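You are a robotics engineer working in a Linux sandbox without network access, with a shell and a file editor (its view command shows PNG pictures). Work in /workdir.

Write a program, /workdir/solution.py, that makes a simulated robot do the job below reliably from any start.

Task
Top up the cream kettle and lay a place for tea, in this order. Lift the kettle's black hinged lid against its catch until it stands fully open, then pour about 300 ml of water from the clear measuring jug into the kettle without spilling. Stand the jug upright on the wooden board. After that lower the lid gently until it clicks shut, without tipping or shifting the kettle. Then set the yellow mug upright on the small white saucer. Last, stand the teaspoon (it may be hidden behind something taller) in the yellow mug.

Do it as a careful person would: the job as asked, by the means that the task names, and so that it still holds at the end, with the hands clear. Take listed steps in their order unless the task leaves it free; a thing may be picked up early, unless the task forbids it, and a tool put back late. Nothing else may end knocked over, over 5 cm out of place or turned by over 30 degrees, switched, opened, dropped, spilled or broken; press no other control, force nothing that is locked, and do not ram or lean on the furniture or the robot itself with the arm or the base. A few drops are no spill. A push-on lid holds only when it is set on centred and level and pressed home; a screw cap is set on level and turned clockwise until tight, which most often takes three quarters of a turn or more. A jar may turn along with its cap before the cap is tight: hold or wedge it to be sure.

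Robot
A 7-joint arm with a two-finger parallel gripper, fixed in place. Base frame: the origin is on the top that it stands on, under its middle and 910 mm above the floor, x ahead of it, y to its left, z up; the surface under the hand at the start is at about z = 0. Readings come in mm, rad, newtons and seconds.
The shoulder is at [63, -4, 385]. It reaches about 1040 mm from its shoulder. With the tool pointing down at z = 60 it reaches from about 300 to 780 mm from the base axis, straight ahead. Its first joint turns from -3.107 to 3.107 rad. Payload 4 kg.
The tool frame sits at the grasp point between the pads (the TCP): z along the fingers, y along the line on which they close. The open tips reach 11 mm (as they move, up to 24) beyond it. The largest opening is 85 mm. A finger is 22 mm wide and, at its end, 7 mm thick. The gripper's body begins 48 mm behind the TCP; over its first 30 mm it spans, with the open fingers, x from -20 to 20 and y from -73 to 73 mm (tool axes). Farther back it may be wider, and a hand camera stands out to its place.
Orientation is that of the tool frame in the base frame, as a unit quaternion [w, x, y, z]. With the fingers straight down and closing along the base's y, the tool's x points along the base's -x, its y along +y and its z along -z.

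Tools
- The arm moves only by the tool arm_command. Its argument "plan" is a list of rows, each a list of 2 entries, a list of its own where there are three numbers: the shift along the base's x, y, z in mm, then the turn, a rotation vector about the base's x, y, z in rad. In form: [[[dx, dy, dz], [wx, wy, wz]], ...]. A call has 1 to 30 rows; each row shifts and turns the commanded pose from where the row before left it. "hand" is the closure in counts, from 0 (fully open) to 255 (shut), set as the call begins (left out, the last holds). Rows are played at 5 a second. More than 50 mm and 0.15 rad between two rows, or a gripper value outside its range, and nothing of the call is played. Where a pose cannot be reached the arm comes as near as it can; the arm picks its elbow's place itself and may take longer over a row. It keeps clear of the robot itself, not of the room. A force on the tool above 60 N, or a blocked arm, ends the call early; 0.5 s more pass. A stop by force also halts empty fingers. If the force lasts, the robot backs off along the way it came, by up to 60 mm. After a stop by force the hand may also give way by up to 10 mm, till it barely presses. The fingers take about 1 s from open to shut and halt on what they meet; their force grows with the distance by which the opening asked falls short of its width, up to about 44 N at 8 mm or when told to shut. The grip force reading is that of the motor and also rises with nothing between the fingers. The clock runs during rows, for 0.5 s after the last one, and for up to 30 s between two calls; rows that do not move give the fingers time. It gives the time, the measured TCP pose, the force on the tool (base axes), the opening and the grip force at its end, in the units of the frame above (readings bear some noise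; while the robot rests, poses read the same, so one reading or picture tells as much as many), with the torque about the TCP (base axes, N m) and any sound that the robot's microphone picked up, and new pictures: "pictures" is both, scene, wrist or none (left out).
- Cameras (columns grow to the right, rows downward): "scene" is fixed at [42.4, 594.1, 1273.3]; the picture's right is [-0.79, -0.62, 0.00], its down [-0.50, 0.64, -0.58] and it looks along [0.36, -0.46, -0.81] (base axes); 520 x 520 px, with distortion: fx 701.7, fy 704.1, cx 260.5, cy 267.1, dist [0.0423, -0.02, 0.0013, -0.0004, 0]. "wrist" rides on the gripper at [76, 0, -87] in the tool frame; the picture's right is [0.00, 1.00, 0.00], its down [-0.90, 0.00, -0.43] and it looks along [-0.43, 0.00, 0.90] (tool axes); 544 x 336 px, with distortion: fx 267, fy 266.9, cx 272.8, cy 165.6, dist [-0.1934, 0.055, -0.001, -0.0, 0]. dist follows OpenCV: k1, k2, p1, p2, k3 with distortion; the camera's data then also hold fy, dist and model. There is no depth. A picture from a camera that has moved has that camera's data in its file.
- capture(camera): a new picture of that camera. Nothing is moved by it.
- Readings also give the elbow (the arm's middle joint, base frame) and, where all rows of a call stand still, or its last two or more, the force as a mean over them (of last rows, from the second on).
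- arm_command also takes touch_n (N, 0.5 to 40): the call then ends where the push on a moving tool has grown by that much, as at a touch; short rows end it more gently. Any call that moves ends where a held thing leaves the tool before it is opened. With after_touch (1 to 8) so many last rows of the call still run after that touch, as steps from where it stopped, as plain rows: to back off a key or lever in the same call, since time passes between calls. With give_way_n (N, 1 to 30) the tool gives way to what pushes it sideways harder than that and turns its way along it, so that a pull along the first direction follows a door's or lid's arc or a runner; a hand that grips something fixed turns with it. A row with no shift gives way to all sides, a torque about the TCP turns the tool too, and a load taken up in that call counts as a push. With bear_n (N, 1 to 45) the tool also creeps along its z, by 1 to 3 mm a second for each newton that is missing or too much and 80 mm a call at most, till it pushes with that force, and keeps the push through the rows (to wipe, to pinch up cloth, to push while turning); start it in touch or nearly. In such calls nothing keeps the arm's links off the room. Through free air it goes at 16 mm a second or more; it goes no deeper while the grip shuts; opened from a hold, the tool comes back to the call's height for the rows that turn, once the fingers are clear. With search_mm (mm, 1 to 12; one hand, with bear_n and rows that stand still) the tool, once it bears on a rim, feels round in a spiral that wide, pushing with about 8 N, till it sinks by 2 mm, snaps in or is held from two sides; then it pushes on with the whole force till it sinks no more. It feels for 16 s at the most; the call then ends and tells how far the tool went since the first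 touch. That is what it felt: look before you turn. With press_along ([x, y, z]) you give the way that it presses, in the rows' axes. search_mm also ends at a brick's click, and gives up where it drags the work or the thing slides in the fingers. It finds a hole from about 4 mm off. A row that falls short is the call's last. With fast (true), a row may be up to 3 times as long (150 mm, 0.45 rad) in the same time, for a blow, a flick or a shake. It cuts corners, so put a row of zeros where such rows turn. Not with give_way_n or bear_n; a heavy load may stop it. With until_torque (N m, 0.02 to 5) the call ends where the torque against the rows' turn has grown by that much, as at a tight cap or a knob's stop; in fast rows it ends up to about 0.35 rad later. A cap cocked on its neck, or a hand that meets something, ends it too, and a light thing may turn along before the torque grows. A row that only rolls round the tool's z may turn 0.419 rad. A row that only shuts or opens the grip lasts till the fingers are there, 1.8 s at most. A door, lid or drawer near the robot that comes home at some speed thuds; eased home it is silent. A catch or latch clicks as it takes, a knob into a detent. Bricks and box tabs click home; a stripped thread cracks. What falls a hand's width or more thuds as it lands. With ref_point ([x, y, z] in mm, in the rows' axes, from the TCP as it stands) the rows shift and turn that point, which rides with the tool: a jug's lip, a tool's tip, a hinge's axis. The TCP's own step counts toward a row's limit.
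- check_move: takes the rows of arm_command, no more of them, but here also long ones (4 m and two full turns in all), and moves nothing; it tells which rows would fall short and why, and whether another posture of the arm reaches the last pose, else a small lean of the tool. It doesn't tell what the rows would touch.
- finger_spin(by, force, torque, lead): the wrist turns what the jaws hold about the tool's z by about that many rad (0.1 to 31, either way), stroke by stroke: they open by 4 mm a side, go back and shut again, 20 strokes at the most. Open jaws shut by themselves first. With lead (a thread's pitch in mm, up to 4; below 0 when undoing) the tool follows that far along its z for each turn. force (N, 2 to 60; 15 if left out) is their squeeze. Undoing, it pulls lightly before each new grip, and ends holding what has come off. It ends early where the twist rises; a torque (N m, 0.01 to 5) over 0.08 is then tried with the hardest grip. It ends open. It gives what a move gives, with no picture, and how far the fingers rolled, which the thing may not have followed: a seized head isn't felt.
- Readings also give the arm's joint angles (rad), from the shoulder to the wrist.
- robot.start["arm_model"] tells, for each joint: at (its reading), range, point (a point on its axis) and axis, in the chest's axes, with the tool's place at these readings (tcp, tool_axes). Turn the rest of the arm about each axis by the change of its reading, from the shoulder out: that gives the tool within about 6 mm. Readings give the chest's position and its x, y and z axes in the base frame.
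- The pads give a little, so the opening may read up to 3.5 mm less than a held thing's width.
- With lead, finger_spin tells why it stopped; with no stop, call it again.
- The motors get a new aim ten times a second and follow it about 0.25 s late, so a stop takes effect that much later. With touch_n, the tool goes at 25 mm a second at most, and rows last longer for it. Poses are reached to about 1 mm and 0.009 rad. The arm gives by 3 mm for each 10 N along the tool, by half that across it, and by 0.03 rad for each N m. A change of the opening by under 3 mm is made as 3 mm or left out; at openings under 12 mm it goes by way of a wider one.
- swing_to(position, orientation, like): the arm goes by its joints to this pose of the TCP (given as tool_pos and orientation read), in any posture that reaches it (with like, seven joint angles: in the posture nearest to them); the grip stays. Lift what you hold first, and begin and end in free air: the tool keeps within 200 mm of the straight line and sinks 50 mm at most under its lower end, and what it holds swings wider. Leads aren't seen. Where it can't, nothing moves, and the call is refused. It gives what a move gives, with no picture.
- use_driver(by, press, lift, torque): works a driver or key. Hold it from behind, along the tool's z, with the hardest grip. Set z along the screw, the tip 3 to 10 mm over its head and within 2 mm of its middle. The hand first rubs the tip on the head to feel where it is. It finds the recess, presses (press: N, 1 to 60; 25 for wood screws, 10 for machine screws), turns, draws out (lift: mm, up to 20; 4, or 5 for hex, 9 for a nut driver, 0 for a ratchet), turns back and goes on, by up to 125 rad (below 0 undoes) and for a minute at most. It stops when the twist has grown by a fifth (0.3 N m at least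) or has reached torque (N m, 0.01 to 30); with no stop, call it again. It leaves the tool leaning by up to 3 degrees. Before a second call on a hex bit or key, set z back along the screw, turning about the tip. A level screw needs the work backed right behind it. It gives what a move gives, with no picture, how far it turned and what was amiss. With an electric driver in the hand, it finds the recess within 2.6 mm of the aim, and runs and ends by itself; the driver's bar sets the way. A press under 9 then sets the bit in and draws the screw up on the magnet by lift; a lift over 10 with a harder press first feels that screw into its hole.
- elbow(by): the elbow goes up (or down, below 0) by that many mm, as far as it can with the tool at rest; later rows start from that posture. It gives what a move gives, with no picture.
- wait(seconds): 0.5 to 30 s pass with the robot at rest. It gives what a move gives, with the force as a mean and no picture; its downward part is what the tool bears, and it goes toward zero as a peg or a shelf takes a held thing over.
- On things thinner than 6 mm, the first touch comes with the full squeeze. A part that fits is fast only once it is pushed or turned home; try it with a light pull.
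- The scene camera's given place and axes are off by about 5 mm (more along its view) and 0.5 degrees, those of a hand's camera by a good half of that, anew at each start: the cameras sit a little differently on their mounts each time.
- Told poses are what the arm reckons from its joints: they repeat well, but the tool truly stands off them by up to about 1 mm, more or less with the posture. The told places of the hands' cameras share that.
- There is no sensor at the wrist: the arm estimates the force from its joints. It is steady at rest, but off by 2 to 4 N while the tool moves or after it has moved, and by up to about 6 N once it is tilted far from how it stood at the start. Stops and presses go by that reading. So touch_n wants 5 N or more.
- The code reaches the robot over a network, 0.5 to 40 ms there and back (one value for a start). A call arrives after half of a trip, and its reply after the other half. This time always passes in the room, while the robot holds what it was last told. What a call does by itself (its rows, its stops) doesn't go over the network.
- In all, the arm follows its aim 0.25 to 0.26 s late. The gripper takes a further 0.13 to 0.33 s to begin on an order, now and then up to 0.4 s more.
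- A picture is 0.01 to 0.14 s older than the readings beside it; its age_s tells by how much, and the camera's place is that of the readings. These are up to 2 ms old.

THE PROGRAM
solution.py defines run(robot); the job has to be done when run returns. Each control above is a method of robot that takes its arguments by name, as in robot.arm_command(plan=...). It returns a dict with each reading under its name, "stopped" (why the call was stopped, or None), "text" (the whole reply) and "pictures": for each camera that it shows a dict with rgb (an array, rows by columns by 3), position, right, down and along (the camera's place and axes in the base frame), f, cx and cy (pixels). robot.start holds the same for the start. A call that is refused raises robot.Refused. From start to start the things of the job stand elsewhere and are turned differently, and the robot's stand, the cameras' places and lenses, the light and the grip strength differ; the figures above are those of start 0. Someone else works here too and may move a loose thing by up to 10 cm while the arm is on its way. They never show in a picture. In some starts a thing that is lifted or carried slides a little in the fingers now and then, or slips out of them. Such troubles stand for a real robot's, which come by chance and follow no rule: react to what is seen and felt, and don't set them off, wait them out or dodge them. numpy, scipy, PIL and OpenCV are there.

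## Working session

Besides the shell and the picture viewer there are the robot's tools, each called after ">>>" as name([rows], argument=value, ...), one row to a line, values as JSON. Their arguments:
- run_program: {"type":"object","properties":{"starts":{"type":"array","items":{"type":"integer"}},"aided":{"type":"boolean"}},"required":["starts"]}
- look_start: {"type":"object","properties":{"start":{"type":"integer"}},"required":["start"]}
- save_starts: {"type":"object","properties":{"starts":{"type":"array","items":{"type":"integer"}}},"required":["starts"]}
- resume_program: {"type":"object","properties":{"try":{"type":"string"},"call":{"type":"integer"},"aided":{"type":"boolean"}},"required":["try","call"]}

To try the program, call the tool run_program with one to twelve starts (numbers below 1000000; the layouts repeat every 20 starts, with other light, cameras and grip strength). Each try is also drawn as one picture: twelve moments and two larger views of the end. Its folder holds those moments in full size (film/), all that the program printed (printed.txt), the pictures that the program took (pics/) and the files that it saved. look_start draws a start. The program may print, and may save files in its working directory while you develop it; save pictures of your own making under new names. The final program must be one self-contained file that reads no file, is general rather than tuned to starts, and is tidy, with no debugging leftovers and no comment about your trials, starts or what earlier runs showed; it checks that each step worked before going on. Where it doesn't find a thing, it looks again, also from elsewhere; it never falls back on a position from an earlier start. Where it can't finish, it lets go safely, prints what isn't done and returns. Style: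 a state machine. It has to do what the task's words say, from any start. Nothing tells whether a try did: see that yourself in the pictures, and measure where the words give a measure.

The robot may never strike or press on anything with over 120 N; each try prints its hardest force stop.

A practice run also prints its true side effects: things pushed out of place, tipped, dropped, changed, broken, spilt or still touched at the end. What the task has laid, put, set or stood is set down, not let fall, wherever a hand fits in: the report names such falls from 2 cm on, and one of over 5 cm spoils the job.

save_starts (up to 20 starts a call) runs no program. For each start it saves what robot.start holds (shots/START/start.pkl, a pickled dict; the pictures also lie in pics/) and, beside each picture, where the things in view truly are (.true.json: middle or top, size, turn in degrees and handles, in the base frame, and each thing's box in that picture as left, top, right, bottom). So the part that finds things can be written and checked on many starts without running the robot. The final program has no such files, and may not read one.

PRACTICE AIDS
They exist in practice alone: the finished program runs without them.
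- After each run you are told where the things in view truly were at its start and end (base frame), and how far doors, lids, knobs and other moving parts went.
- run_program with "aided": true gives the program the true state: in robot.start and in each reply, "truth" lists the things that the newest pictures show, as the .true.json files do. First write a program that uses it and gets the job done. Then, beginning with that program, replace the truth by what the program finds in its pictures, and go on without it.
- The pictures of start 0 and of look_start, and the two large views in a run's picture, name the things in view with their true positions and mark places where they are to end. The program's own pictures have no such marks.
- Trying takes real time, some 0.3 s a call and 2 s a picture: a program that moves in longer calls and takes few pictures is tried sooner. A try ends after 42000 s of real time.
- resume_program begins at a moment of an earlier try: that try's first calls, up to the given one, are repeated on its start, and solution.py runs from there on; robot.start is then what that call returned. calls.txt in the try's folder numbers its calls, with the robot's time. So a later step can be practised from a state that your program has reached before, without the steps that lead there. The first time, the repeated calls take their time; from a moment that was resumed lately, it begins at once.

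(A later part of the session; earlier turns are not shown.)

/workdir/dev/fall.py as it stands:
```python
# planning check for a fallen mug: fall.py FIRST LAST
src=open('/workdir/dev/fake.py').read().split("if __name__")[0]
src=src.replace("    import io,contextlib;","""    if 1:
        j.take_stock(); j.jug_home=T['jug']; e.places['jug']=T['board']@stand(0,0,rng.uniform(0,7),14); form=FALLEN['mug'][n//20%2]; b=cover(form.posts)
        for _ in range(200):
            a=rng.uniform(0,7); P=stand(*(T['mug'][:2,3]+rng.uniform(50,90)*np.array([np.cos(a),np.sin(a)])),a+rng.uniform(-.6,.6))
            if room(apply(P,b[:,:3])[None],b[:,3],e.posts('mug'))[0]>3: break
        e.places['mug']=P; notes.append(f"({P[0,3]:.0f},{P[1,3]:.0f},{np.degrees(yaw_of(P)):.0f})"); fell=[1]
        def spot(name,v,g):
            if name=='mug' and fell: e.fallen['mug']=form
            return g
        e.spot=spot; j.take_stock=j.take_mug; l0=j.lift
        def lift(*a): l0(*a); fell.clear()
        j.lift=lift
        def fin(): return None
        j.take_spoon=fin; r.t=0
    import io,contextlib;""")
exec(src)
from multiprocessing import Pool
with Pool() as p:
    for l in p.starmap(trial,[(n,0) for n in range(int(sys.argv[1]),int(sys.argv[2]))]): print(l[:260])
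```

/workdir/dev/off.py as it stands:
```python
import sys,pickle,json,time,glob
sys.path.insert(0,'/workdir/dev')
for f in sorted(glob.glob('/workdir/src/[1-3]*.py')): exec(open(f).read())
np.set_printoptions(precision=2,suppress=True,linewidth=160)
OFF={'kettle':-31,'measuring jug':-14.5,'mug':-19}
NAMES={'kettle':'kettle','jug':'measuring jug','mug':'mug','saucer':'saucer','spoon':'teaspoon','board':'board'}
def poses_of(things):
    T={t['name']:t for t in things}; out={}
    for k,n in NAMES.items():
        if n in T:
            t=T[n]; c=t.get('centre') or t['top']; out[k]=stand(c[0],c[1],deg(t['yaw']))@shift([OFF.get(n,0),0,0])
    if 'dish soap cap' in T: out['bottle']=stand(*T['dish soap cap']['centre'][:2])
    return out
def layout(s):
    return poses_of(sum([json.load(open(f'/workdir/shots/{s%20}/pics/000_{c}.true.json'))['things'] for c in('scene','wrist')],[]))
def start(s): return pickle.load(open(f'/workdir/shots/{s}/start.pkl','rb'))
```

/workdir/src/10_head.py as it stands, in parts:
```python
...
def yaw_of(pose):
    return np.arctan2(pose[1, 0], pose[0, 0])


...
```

```bash
cd /workdir; cat src/60_job.py
```

```text
# ---------------------------------------------------------------- the job

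STEPS = ["open the lid", "pour the water", "stand the jug on the board", "shut the lid",
         "set the mug on the saucer", "stand the spoon in the mug"]
MOST_VISITS = 8
POUR_SLACK_ML = 40
HEMMED_IN = 30  # a thing this close to another is hard to get at
PRESSES = (10, 17, 25, 33, 42)  # newtons
YIELD = 0.2  # mm that the hand gives way for each newton


class Job:
    """The state machine. Each state is a method that gives the next state, or raises Trouble to be tried again."""

    def __init__(self, robot):
        self.motion = Motion(robot)
        self.arm, self.eyes = self.motion.arm, Eyes(self.motion)
        self.done = 0
        self.held = self.grip = self.origin = self.jaws = self.free_force = None
        self.water = self.water_at_first = self.water_to_keep = self.jug_home = None
        self.more_tilt = 0

    def run(self):
        state, visits = self.take_stock, Counter()
        while state and visits[state] < MOST_VISITS:
            self.arm.doubt = 0.6 * visits[state]
            self.arm.reserve = TIGHT_RESERVE if self.held or visits[state] > 1 else AMPLE_RESERVE
            visits[state] += 1
            try:
                state = state()
            except Trouble as trouble:
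                print(f"{state.__name__}: {trouble}")
                self.recover()
                if self.held and visits[state] % 2 == 0:
                    self.put_back()
        if state:
            self.give_up()

    # ------------------------------------------------------------ states

    def take_stock(self):
        self.eyes.take_stock()
        for name in ("board", "jug"):
            self.eyes.locate(name)
        self.eyes.fence_off()
        return self.open_lid

    def open_lid(self):
        self.eyes.locate("kettle")
        self.swing_lid(LID_OPEN, LID_OPEN + deg(1))
        self.done = 1
        return self.take_jug

    def take_jug(self):
        if self.held:
            return self.pour
        self.eyes.locate("kettle")
        self.water = self.eyes.water_ml(self.eyes.locate("jug"))
        if self.water_to_keep is None:
            if not self.water:
                raise Trouble("no water shows in the jug")
            self.water_at_first, self.water_to_keep = self.water, max(self.water - POUR_ML, 0)
            self.jug_home = self.eyes.places["jug"]
        targets = ("kettle", "board") if self.more_to_pour() else ("board",)
        moves = self.worth(taking(grip, uses=[self.uses(name, "jug", grip) for name in targets])
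                           for grip in itertools.starmap(jug_grip, JUG_GRIPS))
        options = self.leading_on("jug", self.rank("jug", moves))
        if not options:
            self.turn_round("jug", jug_pushes(), JUG_PUSH_JAWS, 2, moves)
            return self.take_jug
        self.lift("jug", options, JUG_JAWS)
        return self.pour

    def pour(self):
        if not self.held:
            return self.take_jug
        if not self.more_to_pour():
            return self.stand_jug
        bearing = self.bring("kettle", "board")["bearing"]
        first, last = tilt_keeping(self.water) - deg(6), min(tilt_keeping(self.water_to_keep) + self.more_tilt, deg(90))
        try:
            for tilt, pace in ((first, NEAR_PACE), (last - deg(3), POUR_PACE), (last, POUR_PACE)):
                self.tip(bearing, tilt, pace)
            self.motion.rest(3)
            self.water, self.done = self.water_to_keep, 2
        finally:
            self.tip(bearing, deg(45), NEAR_PACE)
            self.tip(bearing, 0, NEAR_PACE)
        return self.stand_jug

    def stand_jug(self):
        if not self.held:
            return self.take_jug
        self.set_down("board")
        return self.check_jug

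    def check_jug(self):
        self.water = self.eyes.water_ml(self.eyes.locate("jug"))
        self.eyes.locate("board")
        place = apply(np.linalg.inv(self.eyes.places["board"]), self.eyes.places["jug"][:3, 3])
        if self.more_to_pour():
            self.more_tilt += 0.7 * (tilt_keeping(self.water_to_keep) - tilt_keeping(self.water))
            return self.take_jug
        if np.any(np.abs(place[:2]) > (75, 35)):
            return self.take_jug
        print(f"Poured about {self.water_at_first - self.water:.0f} ml, by the water level in the jug")
        self.done = 3
        return self.shut_lid

    def shut_lid(self):
        self.eyes.locate("kettle")
        self.swing_lid(0, min(self.eyes.lid, deg(7)))
        self.done = 4
        return self.take_mug

    def take_mug(self):
        if self.held:
            return self.set_mug
        self.eyes.locate("saucer")
        self.eyes.locate("mug")
        if "mug" in self.eyes.fallen:
            return self.take_fallen_mug
        uses = {lean: self.uses("saucer", "mug", mug_grip(0, lean)) for lean in MUG_LEANS}
        moves = self.worth(taking(mug_grip(bearing, lean), uses=[uses[lean]], cost=abs(lean - 45) / 20)
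                           for bearing in (*range(-54, 55, 12), *range(126, 235, 12)) for lean in MUG_LEANS)
        self.lift("mug", self.leading_on("mug", self.rank("mug", moves)), MUG_JAWS)
        return self.set_mug

    def take_fallen_mug(self):
        if self.held:
            return self.set_mug
        self.eyes.locate("mug")
        if "mug" not in self.eyes.fallen:
            return self.take_mug
        moves = self.worth(taking(grip, uses=[self.uses("saucer", "mug", self.eyes.righted("mug", grip))])
                           for grip in map(fallen_mug_grip, FALLEN_MUG_LEANS))
        options = self.leading_on("mug", self.rank("mug", moves))
        if not options:
            self.turn_round("mug", fallen_mug_pushes(), MUG_JAWS, 12, moves)
            return self.take_fallen_mug
        self.lift("mug", options, MUG_JAWS)
        return self.set_mug

    def set_mug(self):
        if not self.held:
            return self.take_mug
        self.set_down("saucer")
        return self.check_mug

    def check_mug(self):
        if not self.eyes.confirm("saucer", self.eyes.locate("mug")):
            self.eyes.locate("saucer")
        if "mug" in self.eyes.fallen or gap(self.eyes.places["mug"], raised(self.eyes.places["saucer"], SAUCER_Z)) > 8:
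            return self.take_mug
        self.done = 5
        return self.take_spoon

    def take_spoon(self):
        if self.held:
            return self.stand_spoon
        self.eyes.locate("spoon")
        moves = self.worth(taking(grip, uses=[self.uses("mug", "spoon", grip)])
                           for grip in map(spoon_grip, SPOON_LEANS))
        options = self.leading_on("spoon", self.rank("spoon", moves))
        if not options:
            self.turn_round("spoon", spoon_pushes(), SPOON_JAWS, 25, moves)
            return self.take_spoon
        self.lift("spoon", options, SPOON_JAWS)
        return self.stand_spoon

    def stand_spoon(self):
        if not self.held:
            return self.take_spoon
        self.set_down("mug", overshoot=0)
        return self.check_spoon

    def check_spoon(self):
        if not self.eyes.spoon_in_mug(self.eyes.locate("mug")):
            return self.take_spoon
        self.done = 6
        return None

    # ------------------------------------------------------------ planning

    def more_to_pour(self):
        return self.water > self.water_to_keep + POUR_SLACK_ML

    def rank(self, name, moves, held=None):
        """The moves at a thing that the arm can make, best first, clear of all things but the one handled."""
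        options = [dict(move, path=self.eyes.places[name] @ np.array(move["own"])) for move in moves]
        return self.arm.ranked(options, self.eyes.posts(held or name), hand_for(held or name))

    def uses(self, name, held, grip):
        """The ranked moves at a thing that can be made with another, held by this grip."""
        moves, balls = USES[name](grip), cover(THINGS[held].posts)
        if name == "board":
            place, posts = self.eyes.places[name], self.eyes.posts(name, held)
            moves = [move for move in moves if room(apply(place @ move["goal"], balls[:, :3]), balls[:, 3], posts) > 10]
        return self.rank(name, moves, held)

    def leading_on(self, name, options):
        """The best ranked taking after which the thing can be carried on to its uses, in a list of one or none."""
        posts = self.eyes.posts(name) + [CLUTTER]
        for option in self.motion.handiest(options)[:20]:
            balls = np.r_[HAND_BALLS, load_of(self.eyes.thing(name), option["grip"])]
            if (self.motion.way_in(option, self.eyes.posts())
                    and any(self.motion.ways_to_carry(option["last"], option["uses"], posts, balls))):
                return [option]
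        return []

    @staticmethod
    def worth(moves):
        """The takings that can be put to their uses, the cheaper the better the first use goes."""
        return [dict(move, cost=move.get("cost", 0) - move["uses"][0][0]["score"])
                for move in moves if all(move["uses"])]

    # ------------------------------------------------------------ handling

    def grasp(self, name, options, jaws):
        """Close the fingers on a thing by the best of the options; gives that option."""
        option = self.motion.reach(options, self.eyes.posts())
        if not self.eyes.confirm(name, self.eyes.snap()):
            raise Trouble(f"the {name} is no longer where it was")
        place = self.eyes.places[name]
        self.jaws = jaws
        self.motion.open_to(jaws.wide)
        self.motion.go([place @ backed(option["grip"], 60)], NEAR_PACE, touch_n=12)
        if self.eyes.gone(name):
            raise Trouble(f"the {name} is gone from under the fingers")
        self.motion.go([place @ option["grip"]], NEAR_PACE, touch_n=12)
        self.free_force = self.motion.force
        self.motion.open_to(jaws.tight)
        if not jaws.least < self.motion.width < jaws.most:
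            raise Trouble(f"the fingers missed their grip on the {name}")
        return option

    def release(self):
        """Open the fingers and draw them back."""
        self.held = self.motion.load = None
        if self.jaws:
            self.motion.open_to(self.jaws.wide)
            self.motion.glide([backed(self.motion.pose, 100)], NEAR_PACE)
            self.jaws = None
        self.motion.open_to(85)

    def lift(self, name, options, jaws):
        option = self.grasp(name, options, jaws)
        self.held, self.grip, self.origin = name, self.eyes.righted(name, option["grip"]), self.eyes.places.pop(name)
        self.eyes.fallen.pop(name, None)
        self.motion.load, self.motion.trail = load_of(THINGS[name], self.grip), []
        self.motion.go([raised(self.origin @ option["grip"], 12)], FINE_PACE)
        self.motion.go([raised(self.origin @ option["grip"], CARRY_HEIGHT)], NEAR_PACE)

    def check_grip(self):
        """Make sure that the fingers still hold their thing, and see how it sits in them now."""
        if self.motion.width < self.jaws.least:
            raise Trouble(f"the {self.held} slipped out of the fingers")
        self.grip = self.eyes.grip_on(self.held, self.grip)
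        self.motion.load = load_of(THINGS[self.held], self.grip)

    def hoist(self):
        """Raise the held thing till it clears the clutter."""
        lack = CARRY_HEIGHT - (apply(self.motion.pose, self.motion.load[:, :3])[:, 2] - self.motion.load[:, 3]).min()
        if lack > 8:
            self.motion.glide([raised(self.motion.pose, lack)], NEAR_PACE)

    def tip(self, bearing, tilt, pace):
        """Take the jug over the kettle from the tilt that it has to another."""
        self.check_grip()
        now = np.arccos(np.clip((self.motion.pose @ np.linalg.inv(self.grip))[2, 2], -1, 1))
        self.motion.go([self.eyes.places["kettle"] @ pouring(bearing, step) @ self.grip
                        for step in np.linspace(now, tilt, 2 + int(abs(tilt - now) / deg(5)))], pace)

    def bring(self, name, *later):
        """Carry the held thing to where its best use at another begins, after a look at that; gives the move."""
        self.check_grip()
        self.hoist()
        stages = [self.uses(target, self.held, self.grip) for target in (name, *later)]
        self.eyes.recheck(name, stages)
        return self.motion.reach(self.uses(name, self.held, self.grip), self.eyes.posts(), stages[1:])

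    def set_down(self, name, overshoot=8):
        """Set the held thing down on or in another."""
        goal = self.bring(name)["goal"]
        self.check_grip()
        self.lower(self.eyes.places[name] @ goal, overshoot)

    def lower(self, goal, overshoot):
        self.motion.go([raised(goal @ self.grip, 12)], NEAR_PACE, touch_n=12)
        self.motion.glide([raised(goal @ self.grip, -overshoot)], TOUCH_PACE, touch_n=7)
        self.eyes.places[self.held] = goal
        self.release()

    def swing_lid(self, goal, last):
        """Lead the lid by its knob to the last angle, press it home if it is to shut; it must stay at the goal."""
        self.grasp("kettle", self.rank("kettle", lid_moves(self.eyes.lid, goal)), KNOB_JAWS)
        kettle = self.eyes.places["kettle"]
        angles = np.linspace(self.eyes.lid, last, 2 + int(abs(last - self.eyes.lid) / deg(10)))
        try:
            for now, then in zip(angles, angles[1:]):
                along, push = kettle[:3, :3] @ knob_way(now), self.motion.force - self.free_force
                eased = np.linalg.inv(kettle) @ shift(YIELD * (push - along * (push @ along))) @ self.motion.pose
                self.motion.clicked = False
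                self.motion.go([kettle @ lid_turn(share * (then - now)) @ eased for share in (0.5, 1)], FINE_PACE)
            if not goal:
                self.press_home(-kettle[:3, :3] @ knob_way(last / 2))
        finally:
            self.release()
            self.eyes.lid = self.eyes.lid_angle(self.eyes.snap())
        if abs(self.eyes.lid - goal) > deg(10 if goal or self.motion.clicked else 3):
            raise Trouble(f"the lid stands at {np.degrees(self.eyes.lid):.0f} degrees")
        self.eyes.lid = goal

    def press_home(self, way):
        """Press slowly along the way, harder each time, till a click is heard."""
        for force in PRESSES:
            if self.motion.clicked:
                return
            more = force + (self.motion.force - self.free_force) @ way
            self.motion.glide([shift(25 * way) @ self.motion.pose], TOUCH_PACE, touch_n=float(np.clip(more, 5, 40)))

    def leeway(self, name, places):
        """How far a thing keeps from all others, at the worst of some places."""
        balls = cover(self.eyes.thing(name).posts)
        centres = np.array([apply(place, balls[:, :3]) for place in places])
        return room(centres, balls[:, 3], self.eyes.posts(name)).min()

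    def free_ways(self, name):
        """Ways on which a thing can be shifted toward the middle of the work and turned, without meeting another."""
        place = self.eyes.places[name]
        inland = [(toward - place)[:3, 3] * [1, 1, 0]
                  for toward in (self.jug_home, self.eyes.places["kettle"], self.eyes.places["board"])]
        steps = [np.zeros(3)] + [share * step for step in inland for share in (0.15, 0.3, 0.5, 0.8)]
        if self.leeway(name, [place]) < HEMMED_IN:
            steps += [0.25 * apply(turn(Z, deg(aside)), inland[0]) for aside in (25, -25, 50, -50)]
        least = min(12, self.leeway(name, [place]) - 1)
        for step, angle in itertools.product(steps, deg(range(-210, 211, 30))):
            way = [shift(share * step) @ place @ turn(Z, share * angle) for share in np.linspace(0, 1, 11)]
            if self.leeway(name, way[1:]) > least:
                yield way

    def turn_round(self, name, grips, jaws, lift, moves):
        """Shift and turn a thing till one of the moves can be made on it, or else draw it nearer or into the open."""
        place, posts, ways = self.eyes.places[name], self.eyes.posts(name), list(self.free_ways(name))

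        def along(priced_ways):
            return self.arm.ranked([dict(grip=grip, way=way, cost=cost + (abs(grip[2, 1]) > 0.1), path=[
                place @ backed(grip, 100), *(pose @ grip for pose in way), way[-1] @ backed(grip, 100)])
                for way, cost in priced_ways for grip in grips], posts, hand_for(name))
        ends = self.arm.ranked([dict(move, way=way, path=way[-1] @ np.array(move["own"]),
                                     cost=move["cost"] + gap(way[0], way[-1]) / 100) for way in ways for move in moves],
                               posts, hand_for(name))
        best_ends = {id(end["way"]): (end["way"], -end["score"]) for end in ends[::-1]}
        useful = (option for option in along(best_ends.values())[:20]
                  if self.motion.way_in(option, self.eyes.posts())
                  and self.leading_on(name, [end for end in ends if end["way"] is option["way"]]))
        far = [(way, np.hypot(*way[-1][:2, 3])) for way in ways]
        nearer = [(way, distance / 100) for way, distance in far if 500 < distance < np.hypot(*place[:2, 3]) - 60]
        freer = [(way, gap(way[0], way[-1]) / 100) for way in ways
                 if self.leeway(name, way[:1]) < HEMMED_IN < self.leeway(name, way[-1:]) - 15]
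        option = self.grasp(name, list(itertools.islice(useful, 1)) or along(nearer + freer), jaws)
        way = [pose @ np.linalg.inv(place) @ self.eyes.places[name] for pose in option["way"]]
        self.motion.go([raised(pose @ option["grip"], lift) for pose in way] + [way[-1] @ option["grip"]], DRAG_PACE)
        self.eyes.places[name] = way[-1]
        self.release()

    # ------------------------------------------------------------ trouble

    def recover(self):
        """Get the hand up and clear, with its thing if it still has that."""
        self.motion.rest(1)
        if self.held and self.motion.width < self.jaws.least:
            under = self.motion.pose @ np.linalg.inv(self.grip)
            self.eyes.places[self.held] = stand(*under[:2, 3], yaw_of(under))
            self.held = None
        if self.held:
            self.hoist()
            self.motion.lift_elbow()
        else:
            self.release()

    def put_back(self):
        """Set the held thing down where it was taken from. If it cannot get there, the fingers keep hold of it."""
        back = dict(path=self.origin @ np.array(setting(self.grip, np.eye(4))["own"]))
        try:
            try:
                self.motion.reach(self.arm.ranked([back], self.eyes.posts()), self.eyes.posts())
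            except NoWay:
                self.motion.retrace()
            self.lower(self.origin, 8)
        except Trouble as trouble:
            print(f"The {self.held} could not be put back: {trouble}")
            self.recover()

    def give_up(self):
        if self.held:
            self.put_back()
        print("Not done:", ", ".join(STEPS[self.done:]))


def run(robot):
    Job(robot).run()
```

```bash
cd /workdir; cat src/40_eyes.py; cat dev/log.py
```

```text
# ---------------------------------------------------------------- finding the things

# Spots on the counter to look at, as (bearing in degrees, distance, degrees off the vertical).
SURVEY = [(-25, 780, 10), (10, 780, 10), (45, 780, 10), (35, 400, 0), (-15, 400, 0)]
WIDER_SURVEY = [(-42, 600, 0), (-30, 850, 20), (-8, 900, 20), (28, 850, 20), (65, 650, 0), (70, 350, 0), (10, 550, 0)]
WITHIN_REACH = 1000
LENIENCE = 0.12  # fewer edges are asked for where a thing is expected and seen from aside


class Eyes:
    """Finds the things with the hand's camera and keeps track of where they stand."""

    def __init__(self, motion):
        self.motion, self.arm = motion, motion.arm
        self.places, self.rivals, self.fallen, self.keep_out = {}, {}, {}, []
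        self.lid = 0.0
        self.first = View(motion.reading["pictures"]["wrist"], motion.width)
        self.mount, self.correction = np.linalg.inv(motion.pose) @ self.first.told, np.eye(4)

    def thing(self, name):
        """A thing in the form that it has at present."""
        return OPEN_KETTLE if name == "kettle" and self.lid > LID_OPEN / 2 else self.fallen.get(name, THINGS[name])

    def righted(self, name, grip):
        """A grip on a thing that may have fallen over, in the frame that the thing has when it is upright."""
        return np.linalg.inv(self.fallen[name].lie) @ grip if name in self.fallen else grip

    def posts(self, *without):
        return self.keep_out + [(*apply(place, [x, y, 0])[:2], radius, place[2, 3] + height)
                                for name, place in self.places.items() if name not in without
                                for x, y, radius, height in self.thing(name).posts]

    def fence_off(self):
        """Keep the arm away from the sink's side of the board, where bottles and the tap stand."""
        board, jug = (self.arm.bearing(self.places[name][:3, 3]) for name in ("board", "jug"))
        bearings = board + np.sign(board - jug) * deg([37, 62, 85])
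        self.keep_out = [(*(self.arm.foot + distance * np.array([np.cos(bearing), np.sin(bearing)])), 70, height)
                         for bearing, height in zip(bearings, (200, 430, 430)) for distance in (270, 380, 490)]

    def support(self, name, place):
        """The height of what a thing stands on at this place."""
        for under, height, half_size in (("board", BOARD_Z, (130, 90)), ("saucer", SAUCER_Z, (25, 25))):
            if name not in ("board", "saucer") and under in self.places:
                if np.all(np.abs(apply(np.linalg.inv(self.places[under]), place[:3, 3])[:2]) < half_size):
                    return height
        return 0

    def snap(self):
        picture = self.motion.robot.capture(camera="wrist")["pictures"]["wrist"]
        return View(picture, self.motion.width).seat(self.mount, self.correction)

    def view_from(self, attitudes, aims, target, distance, onward=()):
        """Take a picture with the hand in one of the attitudes and the target along one of the camera's aims."""
        options = [dict(path=[shift(target - apply(attitude @ self.mount, farther * distance * aim)) @ attitude],
                        cost=cost + 8 * (farther - 1))
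                   for (attitude, cost), aim, farther in itertools.product(attitudes, aims, (1, 1.2, 1.45, 1.75, 2.1))]
        posts = self.posts()
        self.motion.reach(self.arm.ranked(options, posts + [CLUTTER], self.motion.balls), posts, onward)
        return self.snap()

    def look(self, target, distance, tilt):
        """Take a picture of a point from so far away, and so many degrees off the vertical."""
        home = self.arm.bearing(target) + np.pi
        attitudes = [(pinch(target, home + deg(side), deg(25.5 + tilt + more), 0, 0), abs(side) / 60 + abs(more) / 10)
                     for side, more in itertools.product((0, 30, -30, 60, -60), (0, 12, -12, 24, -24))]
        return self.view_from(attitudes, [Z], target, distance)

    def peek(self, target, distance, onward):
        """Take a picture of a point past what the hand holds, which stays as upright as it is."""
        load = self.motion.load[:, :3]
        aside = np.copysign(1, -load[:, 1].mean())
        aims = unit(np.array([(0, -0.36, 1), (0.4 * aside, -0.2, 1), (0.6 * aside, -0.05, 1)]))
        attitudes = [(turn(Z, deg(side)) @ self.motion.pose, abs(side) / 180) for side in range(-180, 180, 20)]
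        view = self.view_from(attitudes, aims, target, distance, onward)
        view.hide(apply(view.tool, load))
        return view

    def survey(self, spots):
        return [self.look(apply(turn(Z, deg(bearing)), distance * X), 600, tilt) for bearing, distance, tilt in spots]

    def calibrate(self, views):
        """Find how the camera really sits on the hand, from where the open fingers show in the pictures."""
        mean = copy.copy(views[0])
        mean.fields = np.mean([view.fields for view in views], 0)
        mean.camera, mean.clear = np.eye(4), np.ones(mean.fields.shape[1:], np.uint8)

        def refined(rough):
            numbers, share = fit(mean, lambda change: PADS.at(np.linalg.inv(self.mount @ rough @ nudge(change))),
                                 [3, 3, 5, 0.3, 0.3, 0.3], (10, 6, 4, 2, 2), 0.1)
            return rough @ nudge(numbers), share
        self.correction = best_of(refined(shift(offset)) for offset in itertools.product(range(-8, 9, 4), repeat=3))[0]
        for view in views:
            view.seat(self.mount, self.correction)

    def candidates(self, name, views):
        found = search(views, self.thing(name), (600, 100, 0), 700)
        return [place for place in found if np.hypot(*place[:2, 3]) < WITHIN_REACH]

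    def take_stock(self):
        views = [self.first] + self.survey(SURVEY)
        self.calibrate(views)
        self.rivals = {name: self.candidates(name, views) for name in THINGS}
        self.places = {name: found.pop(0) for name, found in self.rivals.items() if found}

    def guesses(self, name):
        """Places where a thing may be: where it was, what else looked like it, and what new surveys show."""
        if name in self.places:
            yield self.places[name]
        yield from self.rivals.pop(name, [])
        for spots in (SURVEY, WIDER_SURVEY):
            yield from self.candidates(name, self.survey(spots))

    def fitted(self, name, thing, view, guess):
        """The place near the guess where a form of a thing fits the view best, and the share of its edges seen."""
        starts = [stand(*guess[:2, 3], yaw_of(guess) + twist, self.support(name, guess)) for twist in deg([0, 7, -7])]
        return best_of(thing.laid_on(view, start) for start in starts)

    def match(self, name, view, guesses, lenience=0.0):
        """The thing's exact place in the view if it stands close to one of the guesses, else None."""
        thing, best, most = self.thing(name), None, self.thing(name).sure - lenience
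        for guess in guesses:
            place, share = self.fitted(name, thing, view, guess)
            if share > most:
                best, most = place, share + 0.05
        return best

    def spot(self, name, view, guess):
        """The thing's exact place if the view shows it anywhere around the guess, upright or else fallen over."""
        self.fallen.pop(name, None)
        best, most = self.match(name, view, [guess] + search([view], self.thing(name), guess[:3, 3], 150)), 0
        for form in FALLEN.get(name, []) if best is None else []:
            for start in search([view], form, guess[:3, 3], 200):
                place, share = self.fitted(name, form, view, start)
                if share > max(most, form.sure):
                    best, most, self.fallen[name] = place, share, form
        return best

    def locate(self, name):
        """Look at a thing from close by and note its place; gives the view."""
        for guess in self.guesses(name):
            for farther, tilt in ((1, 0), (1, 0), (1.5, 12)):
                thing = self.thing(name)
                view = self.look(apply(guess, thing.middle), farther * thing.distance, thing.tilt + tilt)
                place = self.spot(name, view, guess)
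                if place is not None and gap(place, guess) < 40:
                    self.places[name] = place
                    return view
                guess = guess if place is None else place
        raise Trouble(f"the {name} was not found")

    def recheck(self, name, onward):
        """With the hand full, look whether a thing has been moved. It has if two pictures agree on a new place."""
        thing, guess = self.thing(name), self.places[name]
        for farther in (1, 1.15, 1.4):
            try:
                view = self.peek(apply(guess, thing.middle), farther * thing.distance, onward)
            except NoWay:
                return
            guesses = [self.places[name], guess] + search([view], thing, self.places[name][:3, 3], 120)
            place = self.match(name, view, guesses, LENIENCE)
            if place is None:
                continue
            if gap(place, self.places[name]) < 8:
                return
            if gap(place, guess) < 8:
                self.places[name] = place
                return
            guess = place

    def confirm(self, name, view):
        """Whether the view shows a thing at its place. That is refined where both agree on how the thing is turned."""
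        known = self.places[name]
        place = self.match(name, view, [known], LENIENCE)
        if place is None or gap(place, known) > 12:
            return False
        if np.linalg.norm(rotation_between(known, place)) < deg(3):
            self.places[name] = between(known, place, 2)[0]
        return True

    def gone(self, name):
        """Whether a thing has left its place, as seen when the fingers are close and may hide much of it."""
        view, place = self.snap(), self.places[name]
        in_sight = view.shows(view.project(apply(place, self.thing(name).outline(view.eye(place)).probes[:, 0])))
        return in_sight.mean() > 0.4 and self.match(name, view, [place], 2.5 * LENIENCE) is None

    def lid_angle(self, view):
        """How far the lid stands open, as the view shows it."""
        kettle = self.places["kettle"]

        def refined(rough):
            lid = silhouette(LID_SOLID, view.eye(kettle @ lid_turn(rough)), DARKER, 48)

            def outline(change):
                place = kettle @ stand(*change[1:3], deg(change[3]))
                return (lid.at(lid_turn(rough + deg(change[0]))) + KETTLE_HANDLE).at(place)
            numbers, share = fit(view, outline, [4, 0.4 + 2.6 * np.cos(rough), 1.5, 0.8], (16, 10, 5, 3, 2), 0.1)
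            return rough + deg(numbers[0]), share
        return best_of(map(refined, np.linspace(0, LID_OPEN, 11)))[0]

    def water_ml(self, view):
        """How much water the standing jug holds, from the height of its surface in the view; 0 if none shows."""
        def line(z):
            return water_line(z, view.eye(self.places["jug"])).at(self.places["jug"])

        def share(z):
            _, _, offset, contrast = view.edges(line(z), 2)
            return np.mean((contrast > 0.04) & (np.abs(offset) < 1))
        rough = max(range(8, 90), key=share)
        z = rough + fit(view, lambda change: line(rough + change[0]), [5], (3, 2, 2))[0][0]
        return np.interp(z, list(JUG_HOLDS), list(JUG_HOLDS.values())) if share(z) > 0.5 else 0

    def spoon_in_mug(self, view):
        """Whether, seen from above, the spoon's handle dims the mug's rim and its bowl breaks up the mug's floor."""
        def sampled(field, radii, z):
            pixels = view.project(apply(self.places["mug"], [ring(radius, z) for radius in radii]))
            return ndimage.map_coordinates(field, np.moveaxis(pixels, -1, 0)[::-1], order=1)
        rim = sampled(view.fields[LIGHTER], np.arange(35, 39, 0.5), 95).max(0)
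        unevenness = ndimage.gaussian_gradient_magnitude(view.fields[LIGHTER], 0.8)
        floor = sampled(unevenness, np.arange(3, 27, 1.5), MUG_FLOOR_Z)
        return (ndimage.median_filter(rim, 17, mode="wrap") - rim).max() + np.percentile(floor, 95) > 0.25

    def grip_on(self, name, grip):
        """How the hand holds a thing now (the tool's pose in the thing's frame), given how it held it before.

        Where it does not show at once, it is looked for where it may have slid or swung between the pads.
        """
        view = self.snap()
        pads, down = shift([0, 0, 10]), unit(-view.tool[2, :3] * [1, 0, 1])

        def sitting(slide, swing):
            guess = np.linalg.inv(pads) @ shift(slide * down) @ np.linalg.inv(grip)
            outline = THINGS[name].outline(view.eye(view.tool @ pads @ turn(Y, deg(swing)) @ guess))

            def slid(change):
                return pads @ turn(Y, deg(swing)) @ nudge(change) @ guess
            numbers, share = fit(view, lambda change: outline.at(view.tool @ slid(change)),
                                 [4, 0.6, 4, 4, 4, 4], (24, 24, 12, 8, 5, 3, 3), 0.1)
            return np.linalg.inv(slid(numbers)), share
        best, most = sitting(0, 0)
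        if most > 0.5:
            return best
        fits = [sitting(*slip) for slip in itertools.product((0, 10, 20, 30), range(-45, 46, 15))]
        return best_of([(grip, max(0.62, most + 0.3)), *fits])[0]




# ---- dev logging (not part of the final program)
import pickle, sys, traceback
LOG, CALLS, SH = [], [], []
_laid = Thing.laid_on
def _l(s, v, g):
    r = _laid(s, v, g); SH.append(r[1]); return r
Thing.laid_on = _l
MAXCALLS = 420
class Spy:
    def __init__(s, robot): s.r = robot; s.start = robot.start; s.Refused = robot.Refused; s.truth = None; s.n = 0
    def __getattr__(s, name):
        def call(**k):
            f = sys._getframe(1); st = []
            while f:
                if f.f_code.co_name not in ('run', '<module>', 'command', 'glide', 'go', 'call', 'snap', '<listcomp>', '<genexpr>', 'w') and 'self' in f.f_locals and isinstance(f.f_locals['self'], (Job, Eyes, Motion)):
                    nm = f.f_locals.get('name'); st.append(f.f_code.co_name + (':' + nm if isinstance(nm, str) else ''))
                f = f.f_back
            s.tag = '/'.join(st[::-1]); s.n += 1
            if s.n > MAXCALLS: raise RuntimeError('too many calls')
            r = getattr(s.r, name)(**k); s.truth = r.get('truth')
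            if name == 'check_move':
                if 'short' in r['text']: print(s.n, s.tag, r['text'][:130])
            elif name != 'capture':
                keys = ('time_s','tool_pos','orientation','ft_force','wrist_torque','width','grasp_force','joint angles','elbow','chest position','chest axes','mean force')
                note = [l for l in r['text'].split('\n') if l.split(':')[0] not in keys and l.strip()]
                CALLS.append(dict(n=s.n, tag=s.tag, name=name, rows=len(k.get('plan', [])), note=note, **{q: r[q] for q in ('time_s', 'tool_pos', 'ft_force', 'wrist_torque', 'width', 'grasp_force', 'joint angles', 'stopped')}))
            return r
        return call
def run(robot):
    spy = Spy(robot); job = Job(spy); e = job.eyes
    def hook(name):
        f = getattr(e, name)
        def w(*a):
            SH.clear(); r = f(*a)
            if name == 'snap':
                LOG.append(dict(n=spy.n, tag=spy.tag, pic=r.picture, tool=job.motion.pose, width=job.motion.width, truth=spy.truth, mount=e.mount, cor=e.correction, places=dict(e.places), lid=e.lid, fallen={k: FALLEN[k].index(v) if 0 else int(v is FALLEN[k][1]) for k, v in e.fallen.items()}, grip=job.grip, held=job.held, res=[]))
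            else:
                LOG[-1]['res'].append((name, [x for x in a if not isinstance(x, View)], r))
                if SH: LOG[-1]['share'] = max(SH)
            return r
        setattr(e, name, w)
    for name in ('snap', 'match', 'lid_angle', 'water_ml', 'grip_on', 'spoon_in_mug'):
        if hasattr(e, name): hook(name)
    try:
        if 'SETUP' in globals(): SETUP(job, robot)
        job.run()
    except Exception: traceback.print_exc(limit=-3)
    finally:
        pickle.dump(LOG, open('log.pkl', 'wb')); pickle.dump(CALLS, open('calls.pkl', 'wb'))
        print('glance', [(l['res'][0][1][0][:2], round(float(l['share']), 2)) for l in LOG if 'gone' in l['tag'] and l['res']]); print('done', job.done, 't', job.motion.reading['time_s'], 'ml', [round(r[2]) for l in LOG for r in l['res'] if r[0] == 'water_ml'], 'lid', [round(float(np.degrees(r[2])), 1) for l in LOG for r in l['res'] if r[0] == 'lid_angle'])
```

```bash
cd /workdir; export OMP_NUM_THREADS=1 OPENBLAS_NUM_THREADS=1; nproc; cat /tmp/s89.py; ls runs/026_start89 runs/027_start89 runs/028_start89; sed -n 70,100p runs/026_start89/calls.txt; (python3 dev/edge.py 0 120 > /tmp/edge.out 2>&1; python3 dev/fall.py 0 40 > /tmp/fall.out 2>&1; python3 dev/fake.py 20 60 80 > /tmp/fake.out 2>&1) &
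```

```text
1
exec(open('/workdir/dev/fake.py').read().split("if __name__")[0])
def job_at(run):
    T=layout(9); T.pop('bottle',None); r=Fake(start(9)); j=Job(r); e=j.eyes; e.places=dict(T); e.fence_off(); j.jug_home=j.origin=e.places.pop('jug'); e.lid=LID_OPEN
    s=pickle.load(open(f'/workdir/runs/{run}/state.pkl','rb')); j.motion.reading=s; r.q=np.array(s['joint angles']); r.cmd=r.arm.forward(r.q[None])[0][0]; r.w=10
    j.held='jug'; j.grip=jug_grip(-90,60); j.jaws=JUG_JAWS
    if abs((j.motion.pose@np.linalg.inv(j.grip))[2,2]-1)>.01 or np.linalg.norm((j.motion.pose@np.linalg.inv(j.grip))[:2,3]-{'027':(660,-70),'028':(626,367)}[run[:3]])>30: j.grip=jug_grip(90,60)
    j.motion.load=load_of(THINGS['jug'],j.grip); j.arm.reserve=TIGHT_RESERVE
    print(run,'jug at',(j.motion.pose@np.linalg.inv(j.grip))[:3,3],(j.motion.pose@np.linalg.inv(j.grip))[2,2],'elbow',s['elbow'])
    return j,r
if __name__=='__main__':
    j,r=job_at('028_start89'); goal=j.motion.pose; U=j.uses('board','jug',j.grip)
    print('uses',len(U),'ways',len(list(j.motion.ways_to_carry(j.motion.joints,[U],j.eyes.posts()+[CLUTTER],j.motion.balls))))
    j,r=job_at('027_start89'); m=j.motion; print('limits',j.arm.low,j.arm.high)
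    for sh in itertools.product((0,), (0, 60, 130, 220), (0, -70, 70, 150)):
        p=m.sweep(m.pose,goal,*sh); o=j.arm.ranked([dict(path=p)],j.eyes.posts()+[CLUTTER],m.balls,m.joints)
        if o:
            q=m.joints[None]; Q=[]
            for P in p: q,_=j.arm.settle(q,P[None],4); Q.append(q[0])
            print(sh,round(o[0]['score'],2),o[0]['last'],'min q2',np.abs(np.array(Q)[:,1]).min().round(2),'max q4',np.array(Q)[:,3].max().round(2),'min|q6|',np.abs(np.array(Q)[:,5]).min().round(2))
runs/026_start89:
calls.txt
film
film.png
pics
printed.txt
solution.py

runs/027_start89:
calls.txt
film
film.png
printed.txt
solution.py
state.pkl

runs/028_start89:
calls.txt
film
film.png
printed.txt
solution.py
state.pkl
70 145.8 s arm_command
71 145.8 s capture
72 146.2 s check_move
73 153.0 s arm_command
74 154.7 s arm_command
75 154.7 s capture
76 159.5 s arm_command
77 159.5 s capture
78 166.3 s arm_command
79 171.9 s arm_command
80 172.0 s capture
81 174.2 s arm_command
82 177.7 s wait
83 177.8 s capture
84 181.2 s arm_command
85 181.2 s capture
86 186.1 s arm_command
87 186.2 s capture
88 186.6 s check_move
89 193.6 s arm_command
90 196.2 s arm_command
91 196.3 s capture
92 198.6 s wait
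93 198.6 s capture
94 201.0 s wait
95 207.6 s arm_command
96 214.1 s arm_command
97 215.8 s arm_command
98 218.2 s arm_command
99 220.1 s arm_command
100 222.8 s arm_command
```

```bash
cd /workdir; export OMP_NUM_THREADS=1 OPENBLAS_NUM_THREADS=1; ls runs/026_start89/pics | head -20; cat > /tmp/pl.py <<'E'
exec(open('/workdir/dev/fake.py').read().split("if __name__")[0])
T=layout(9)
for k,v in T.items(): print(k, v[:3,3].round(1), round(float(np.degrees(yaw_of(v))),1))
E
python3 /tmp/pl.py; cat runs/026_start89/printed.txt; sed -n 1,60p dev/fake.py
```

```text
000_scene.json
000_scene.png
000_wrist.json
000_wrist.png
005_wrist.json
005_wrist.png
009_wrist.json
009_wrist.png
012_wrist.json
012_wrist.png
016_wrist.json
016_wrist.png
019_wrist.json
019_wrist.png
023_wrist.json
023_wrist.png
028_wrist.json
028_wrist.png
033_wrist.json
033_wrist.png
kettle [660.  20.   0.] 90.0
jug [416.7 161.    0. ] -151.0
mug [ 682.3 -163.9    0. ] 123.0
saucer [ 842. -187.    0.] 98.0
spoon [753. 296.   0.] 141.0
board [420. -64.   0.] 179.0
bottle [ 243. -224.    0.] 0.0
stand_jug: no way to carry it was found
stand_jug: no way to carry it was found
take_jug: the jug was not found
take_jug: the jug was not found
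take_jug: the jug was not found
take_jug: the jug was not found
take_jug: the jug was not found
take_jug: the jug was not found
take_jug: the jug was not found
Not done: stand the jug on the board, shut the lid, set the mug on the saucer, stand the spoon in the mug
# kinematic stand-in for the robot: checks the planning on all layouts. usage: fake.py FIRST LAST [jitter]
exec(open('/workdir/dev/off.py').read())
for f in sorted(glob.glob('/workdir/src/[4-9]*.py')): exec(open(f).read())
def clear(arm,q,posts,balls):
    poses, places, _ = arm.forward(q); t = np.linspace(0, 1, 6)[:, None]
    links = [places[:, None, a] * (1 - t) + places[:, None, b] * t for a, b in ((2, 3), (3, 5), (5, 6))]
    return room(np.concatenate(links + [balls[:, :3] @ poses[:, :3, :3].transpose(0, 2, 1) + poses[:, None, :3, 3]], 1),np.r_[np.full(18, LINK_RADIUS), balls[:, 3]],posts)
class Fake:
    class Refused(Exception): pass
    def __init__(s,st):
        s.start=st; s.arm=Arm(st); s.q=np.array(st['joint angles']); s.cmd=s.arm.forward(s.q[None])[0][0]; s.w=85.; s.t=0; s.swings=s.flips=0; s.job=None; s.low=(1e9,''); s.bottle=None
    def reply(s,stopped=None):
        p=s.arm.forward(s.q[None])[0][0]
        return {'tool_pos':p[:3,3],'orientation':np.roll(Rotation.from_matrix(p[:3,:3]).as_quat(),1),'joint angles':s.q.copy(),'width':s.w,'text':'click','stopped':stopped,'time_s':s.t,'ft_force':[0,0,0]}
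    def arm_command(s,plan,pictures=None,hand=None,**k):
        assert len(plan)<=30
        if hand is not None: s.w=np.interp(hand,[0,100,200,255],[85,52.4,18.4,0]) if hand<255 and hand!=closure(69) else s.expect
        for d,w in plan:
            assert np.linalg.norm(d)<=50 and np.linalg.norm(w)<=.15
            s.cmd[:3,3]+=d; s.cmd[:3,:3]=Rotation.from_rotvec(w).as_matrix()@s.cmd[:3,:3]
            q=s.arm.follow(s.q[None],s.cmd[None])[0]; q,e=s.arm.settle(q,s.cmd[None],3); s.flips+=(q[0,5]*s.q[5]<0); s.q=q[0]; s.t+=.2
            if s.bottle is not None:
                c=clear(s.arm,q,[(*s.bottle[:2,3],32,195)]+[(*apply(s.bottle,[-250,y,0])[:2],30,420) for y in(20,-40,-100,-160,-200)],s.job.motion.balls)[0]
                if c<s.low[0]: s.low=(round(c),s.job.state,s.cmd[:3,3].round(),s.cmd[:3,2].round(1))
            if e[0]>3: s.cmd=s.arm.forward(q)[0][0]; return s.reply('fell short %s'%s.q.round(1))
        s.t+=.5
        return s.reply()
    def check_move(s,plan): assert len(plan)<=30; return {'text':''}
    def elbow(s,by): s.q=s.arm.settle(s.q[None],s.cmd[None],30,elbow_up=.2)[0][0]; return s.reply()
    def wait(s,seconds): s.t+=seconds; return s.reply()
    def swing_to(s,position,orientation,like):
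        s.q=np.array(like); s.cmd=s.arm.forward(s.q[None])[0][0]; s.t+=8; s.swings+=1; return s.reply()
def trial(n,jit):
    rng=np.random.default_rng(n); T=layout(n); r=Fake(start(n%20)); r.bottle=T.pop('bottle',None)
    if r.bottle is None: r.bottle=stand(*(T['saucer'][:2,3]+[-609,-34]))
    if n%20==11: r.bottle=r.bottle@turn(Z,deg(35))
    if jit:
        for _ in range(100):
            k=rng.choice(list(T)); a=rng.uniform(0,7); P=shift([jit*np.cos(a),jit*np.sin(a),0])@T[k]@turn(Z,rng.uniform(-.5,.5)); b=cover(THINGS[k].posts)
            if room(apply(P,b[:,:3])[None],b[:,3],[(*apply(Q,[x,y,0])[:2],R,h) for m,Q in T.items() if m!=k for x,y,R,h in THINGS[m].posts])[0]>15: T[k]=P; break
    j=Job(r); r.job=j; e=j.eyes; notes=[]
    e.snap=lambda:type('V',(),dict(tool=np.eye(4),hide=lambda s,p:0))(); e.calibrate=lambda v:None; e.candidates=lambda n,v:[T[n]]
    e.match=lambda n,v,g,l=0:g[0]; globals()['search']=lambda *a:[]; e.grip_on=lambda n,g:g
    e.water_ml=lambda v:390 if j.water is None else j.water
    e.lid_angle=lambda v:LID_OPEN if e.lid<.5 else 0
    e.spoon_in_mug=lambda v:True; e.gone=lambda n:False
    g0=j.grasp
    def grasp(name,options,jaws):
        r.expect=(jaws.least+jaws.most)/2; notes.append(f"{name}{options[0]['score']:.1f}" if options else name+'-'); return g0(name,options,jaws)
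    j.grasp=grasp
    for nm in 'take_stock open_lid take_jug pour stand_jug check_jug shut_lid take_mug set_mug check_mug take_spoon stand_spoon check_spoon'.split():
        def wrapd(f=getattr(j,nm),nm=nm):
            def g(): j.state=nm; return f()
            g.__name__=nm; return g
        setattr(j,nm,wrapd())
    import io,contextlib; out=io.StringIO(); t0=time.time()
    with contextlib.redirect_stdout(out): j.run()
    if jit: notes.insert(0,f"[{k}({T[k][0,3]:.0f},{T[k][1,3]:.0f},{np.degrees(yaw_of(T[k])):.0f})]")
    return f"{n} done {j.done} t{r.t:.0f} cpu{time.time()-t0:.0f} sw{r.swings} {'FLIP'*int(r.flips)}bottle{r.low if r.low[0]<50 else ''} {' '.join(notes[:12])} {dict(Counter(l for l in out.getvalue().splitlines() if l[:6]!="Poured")) or ''}"
if __name__=='__main__':
```

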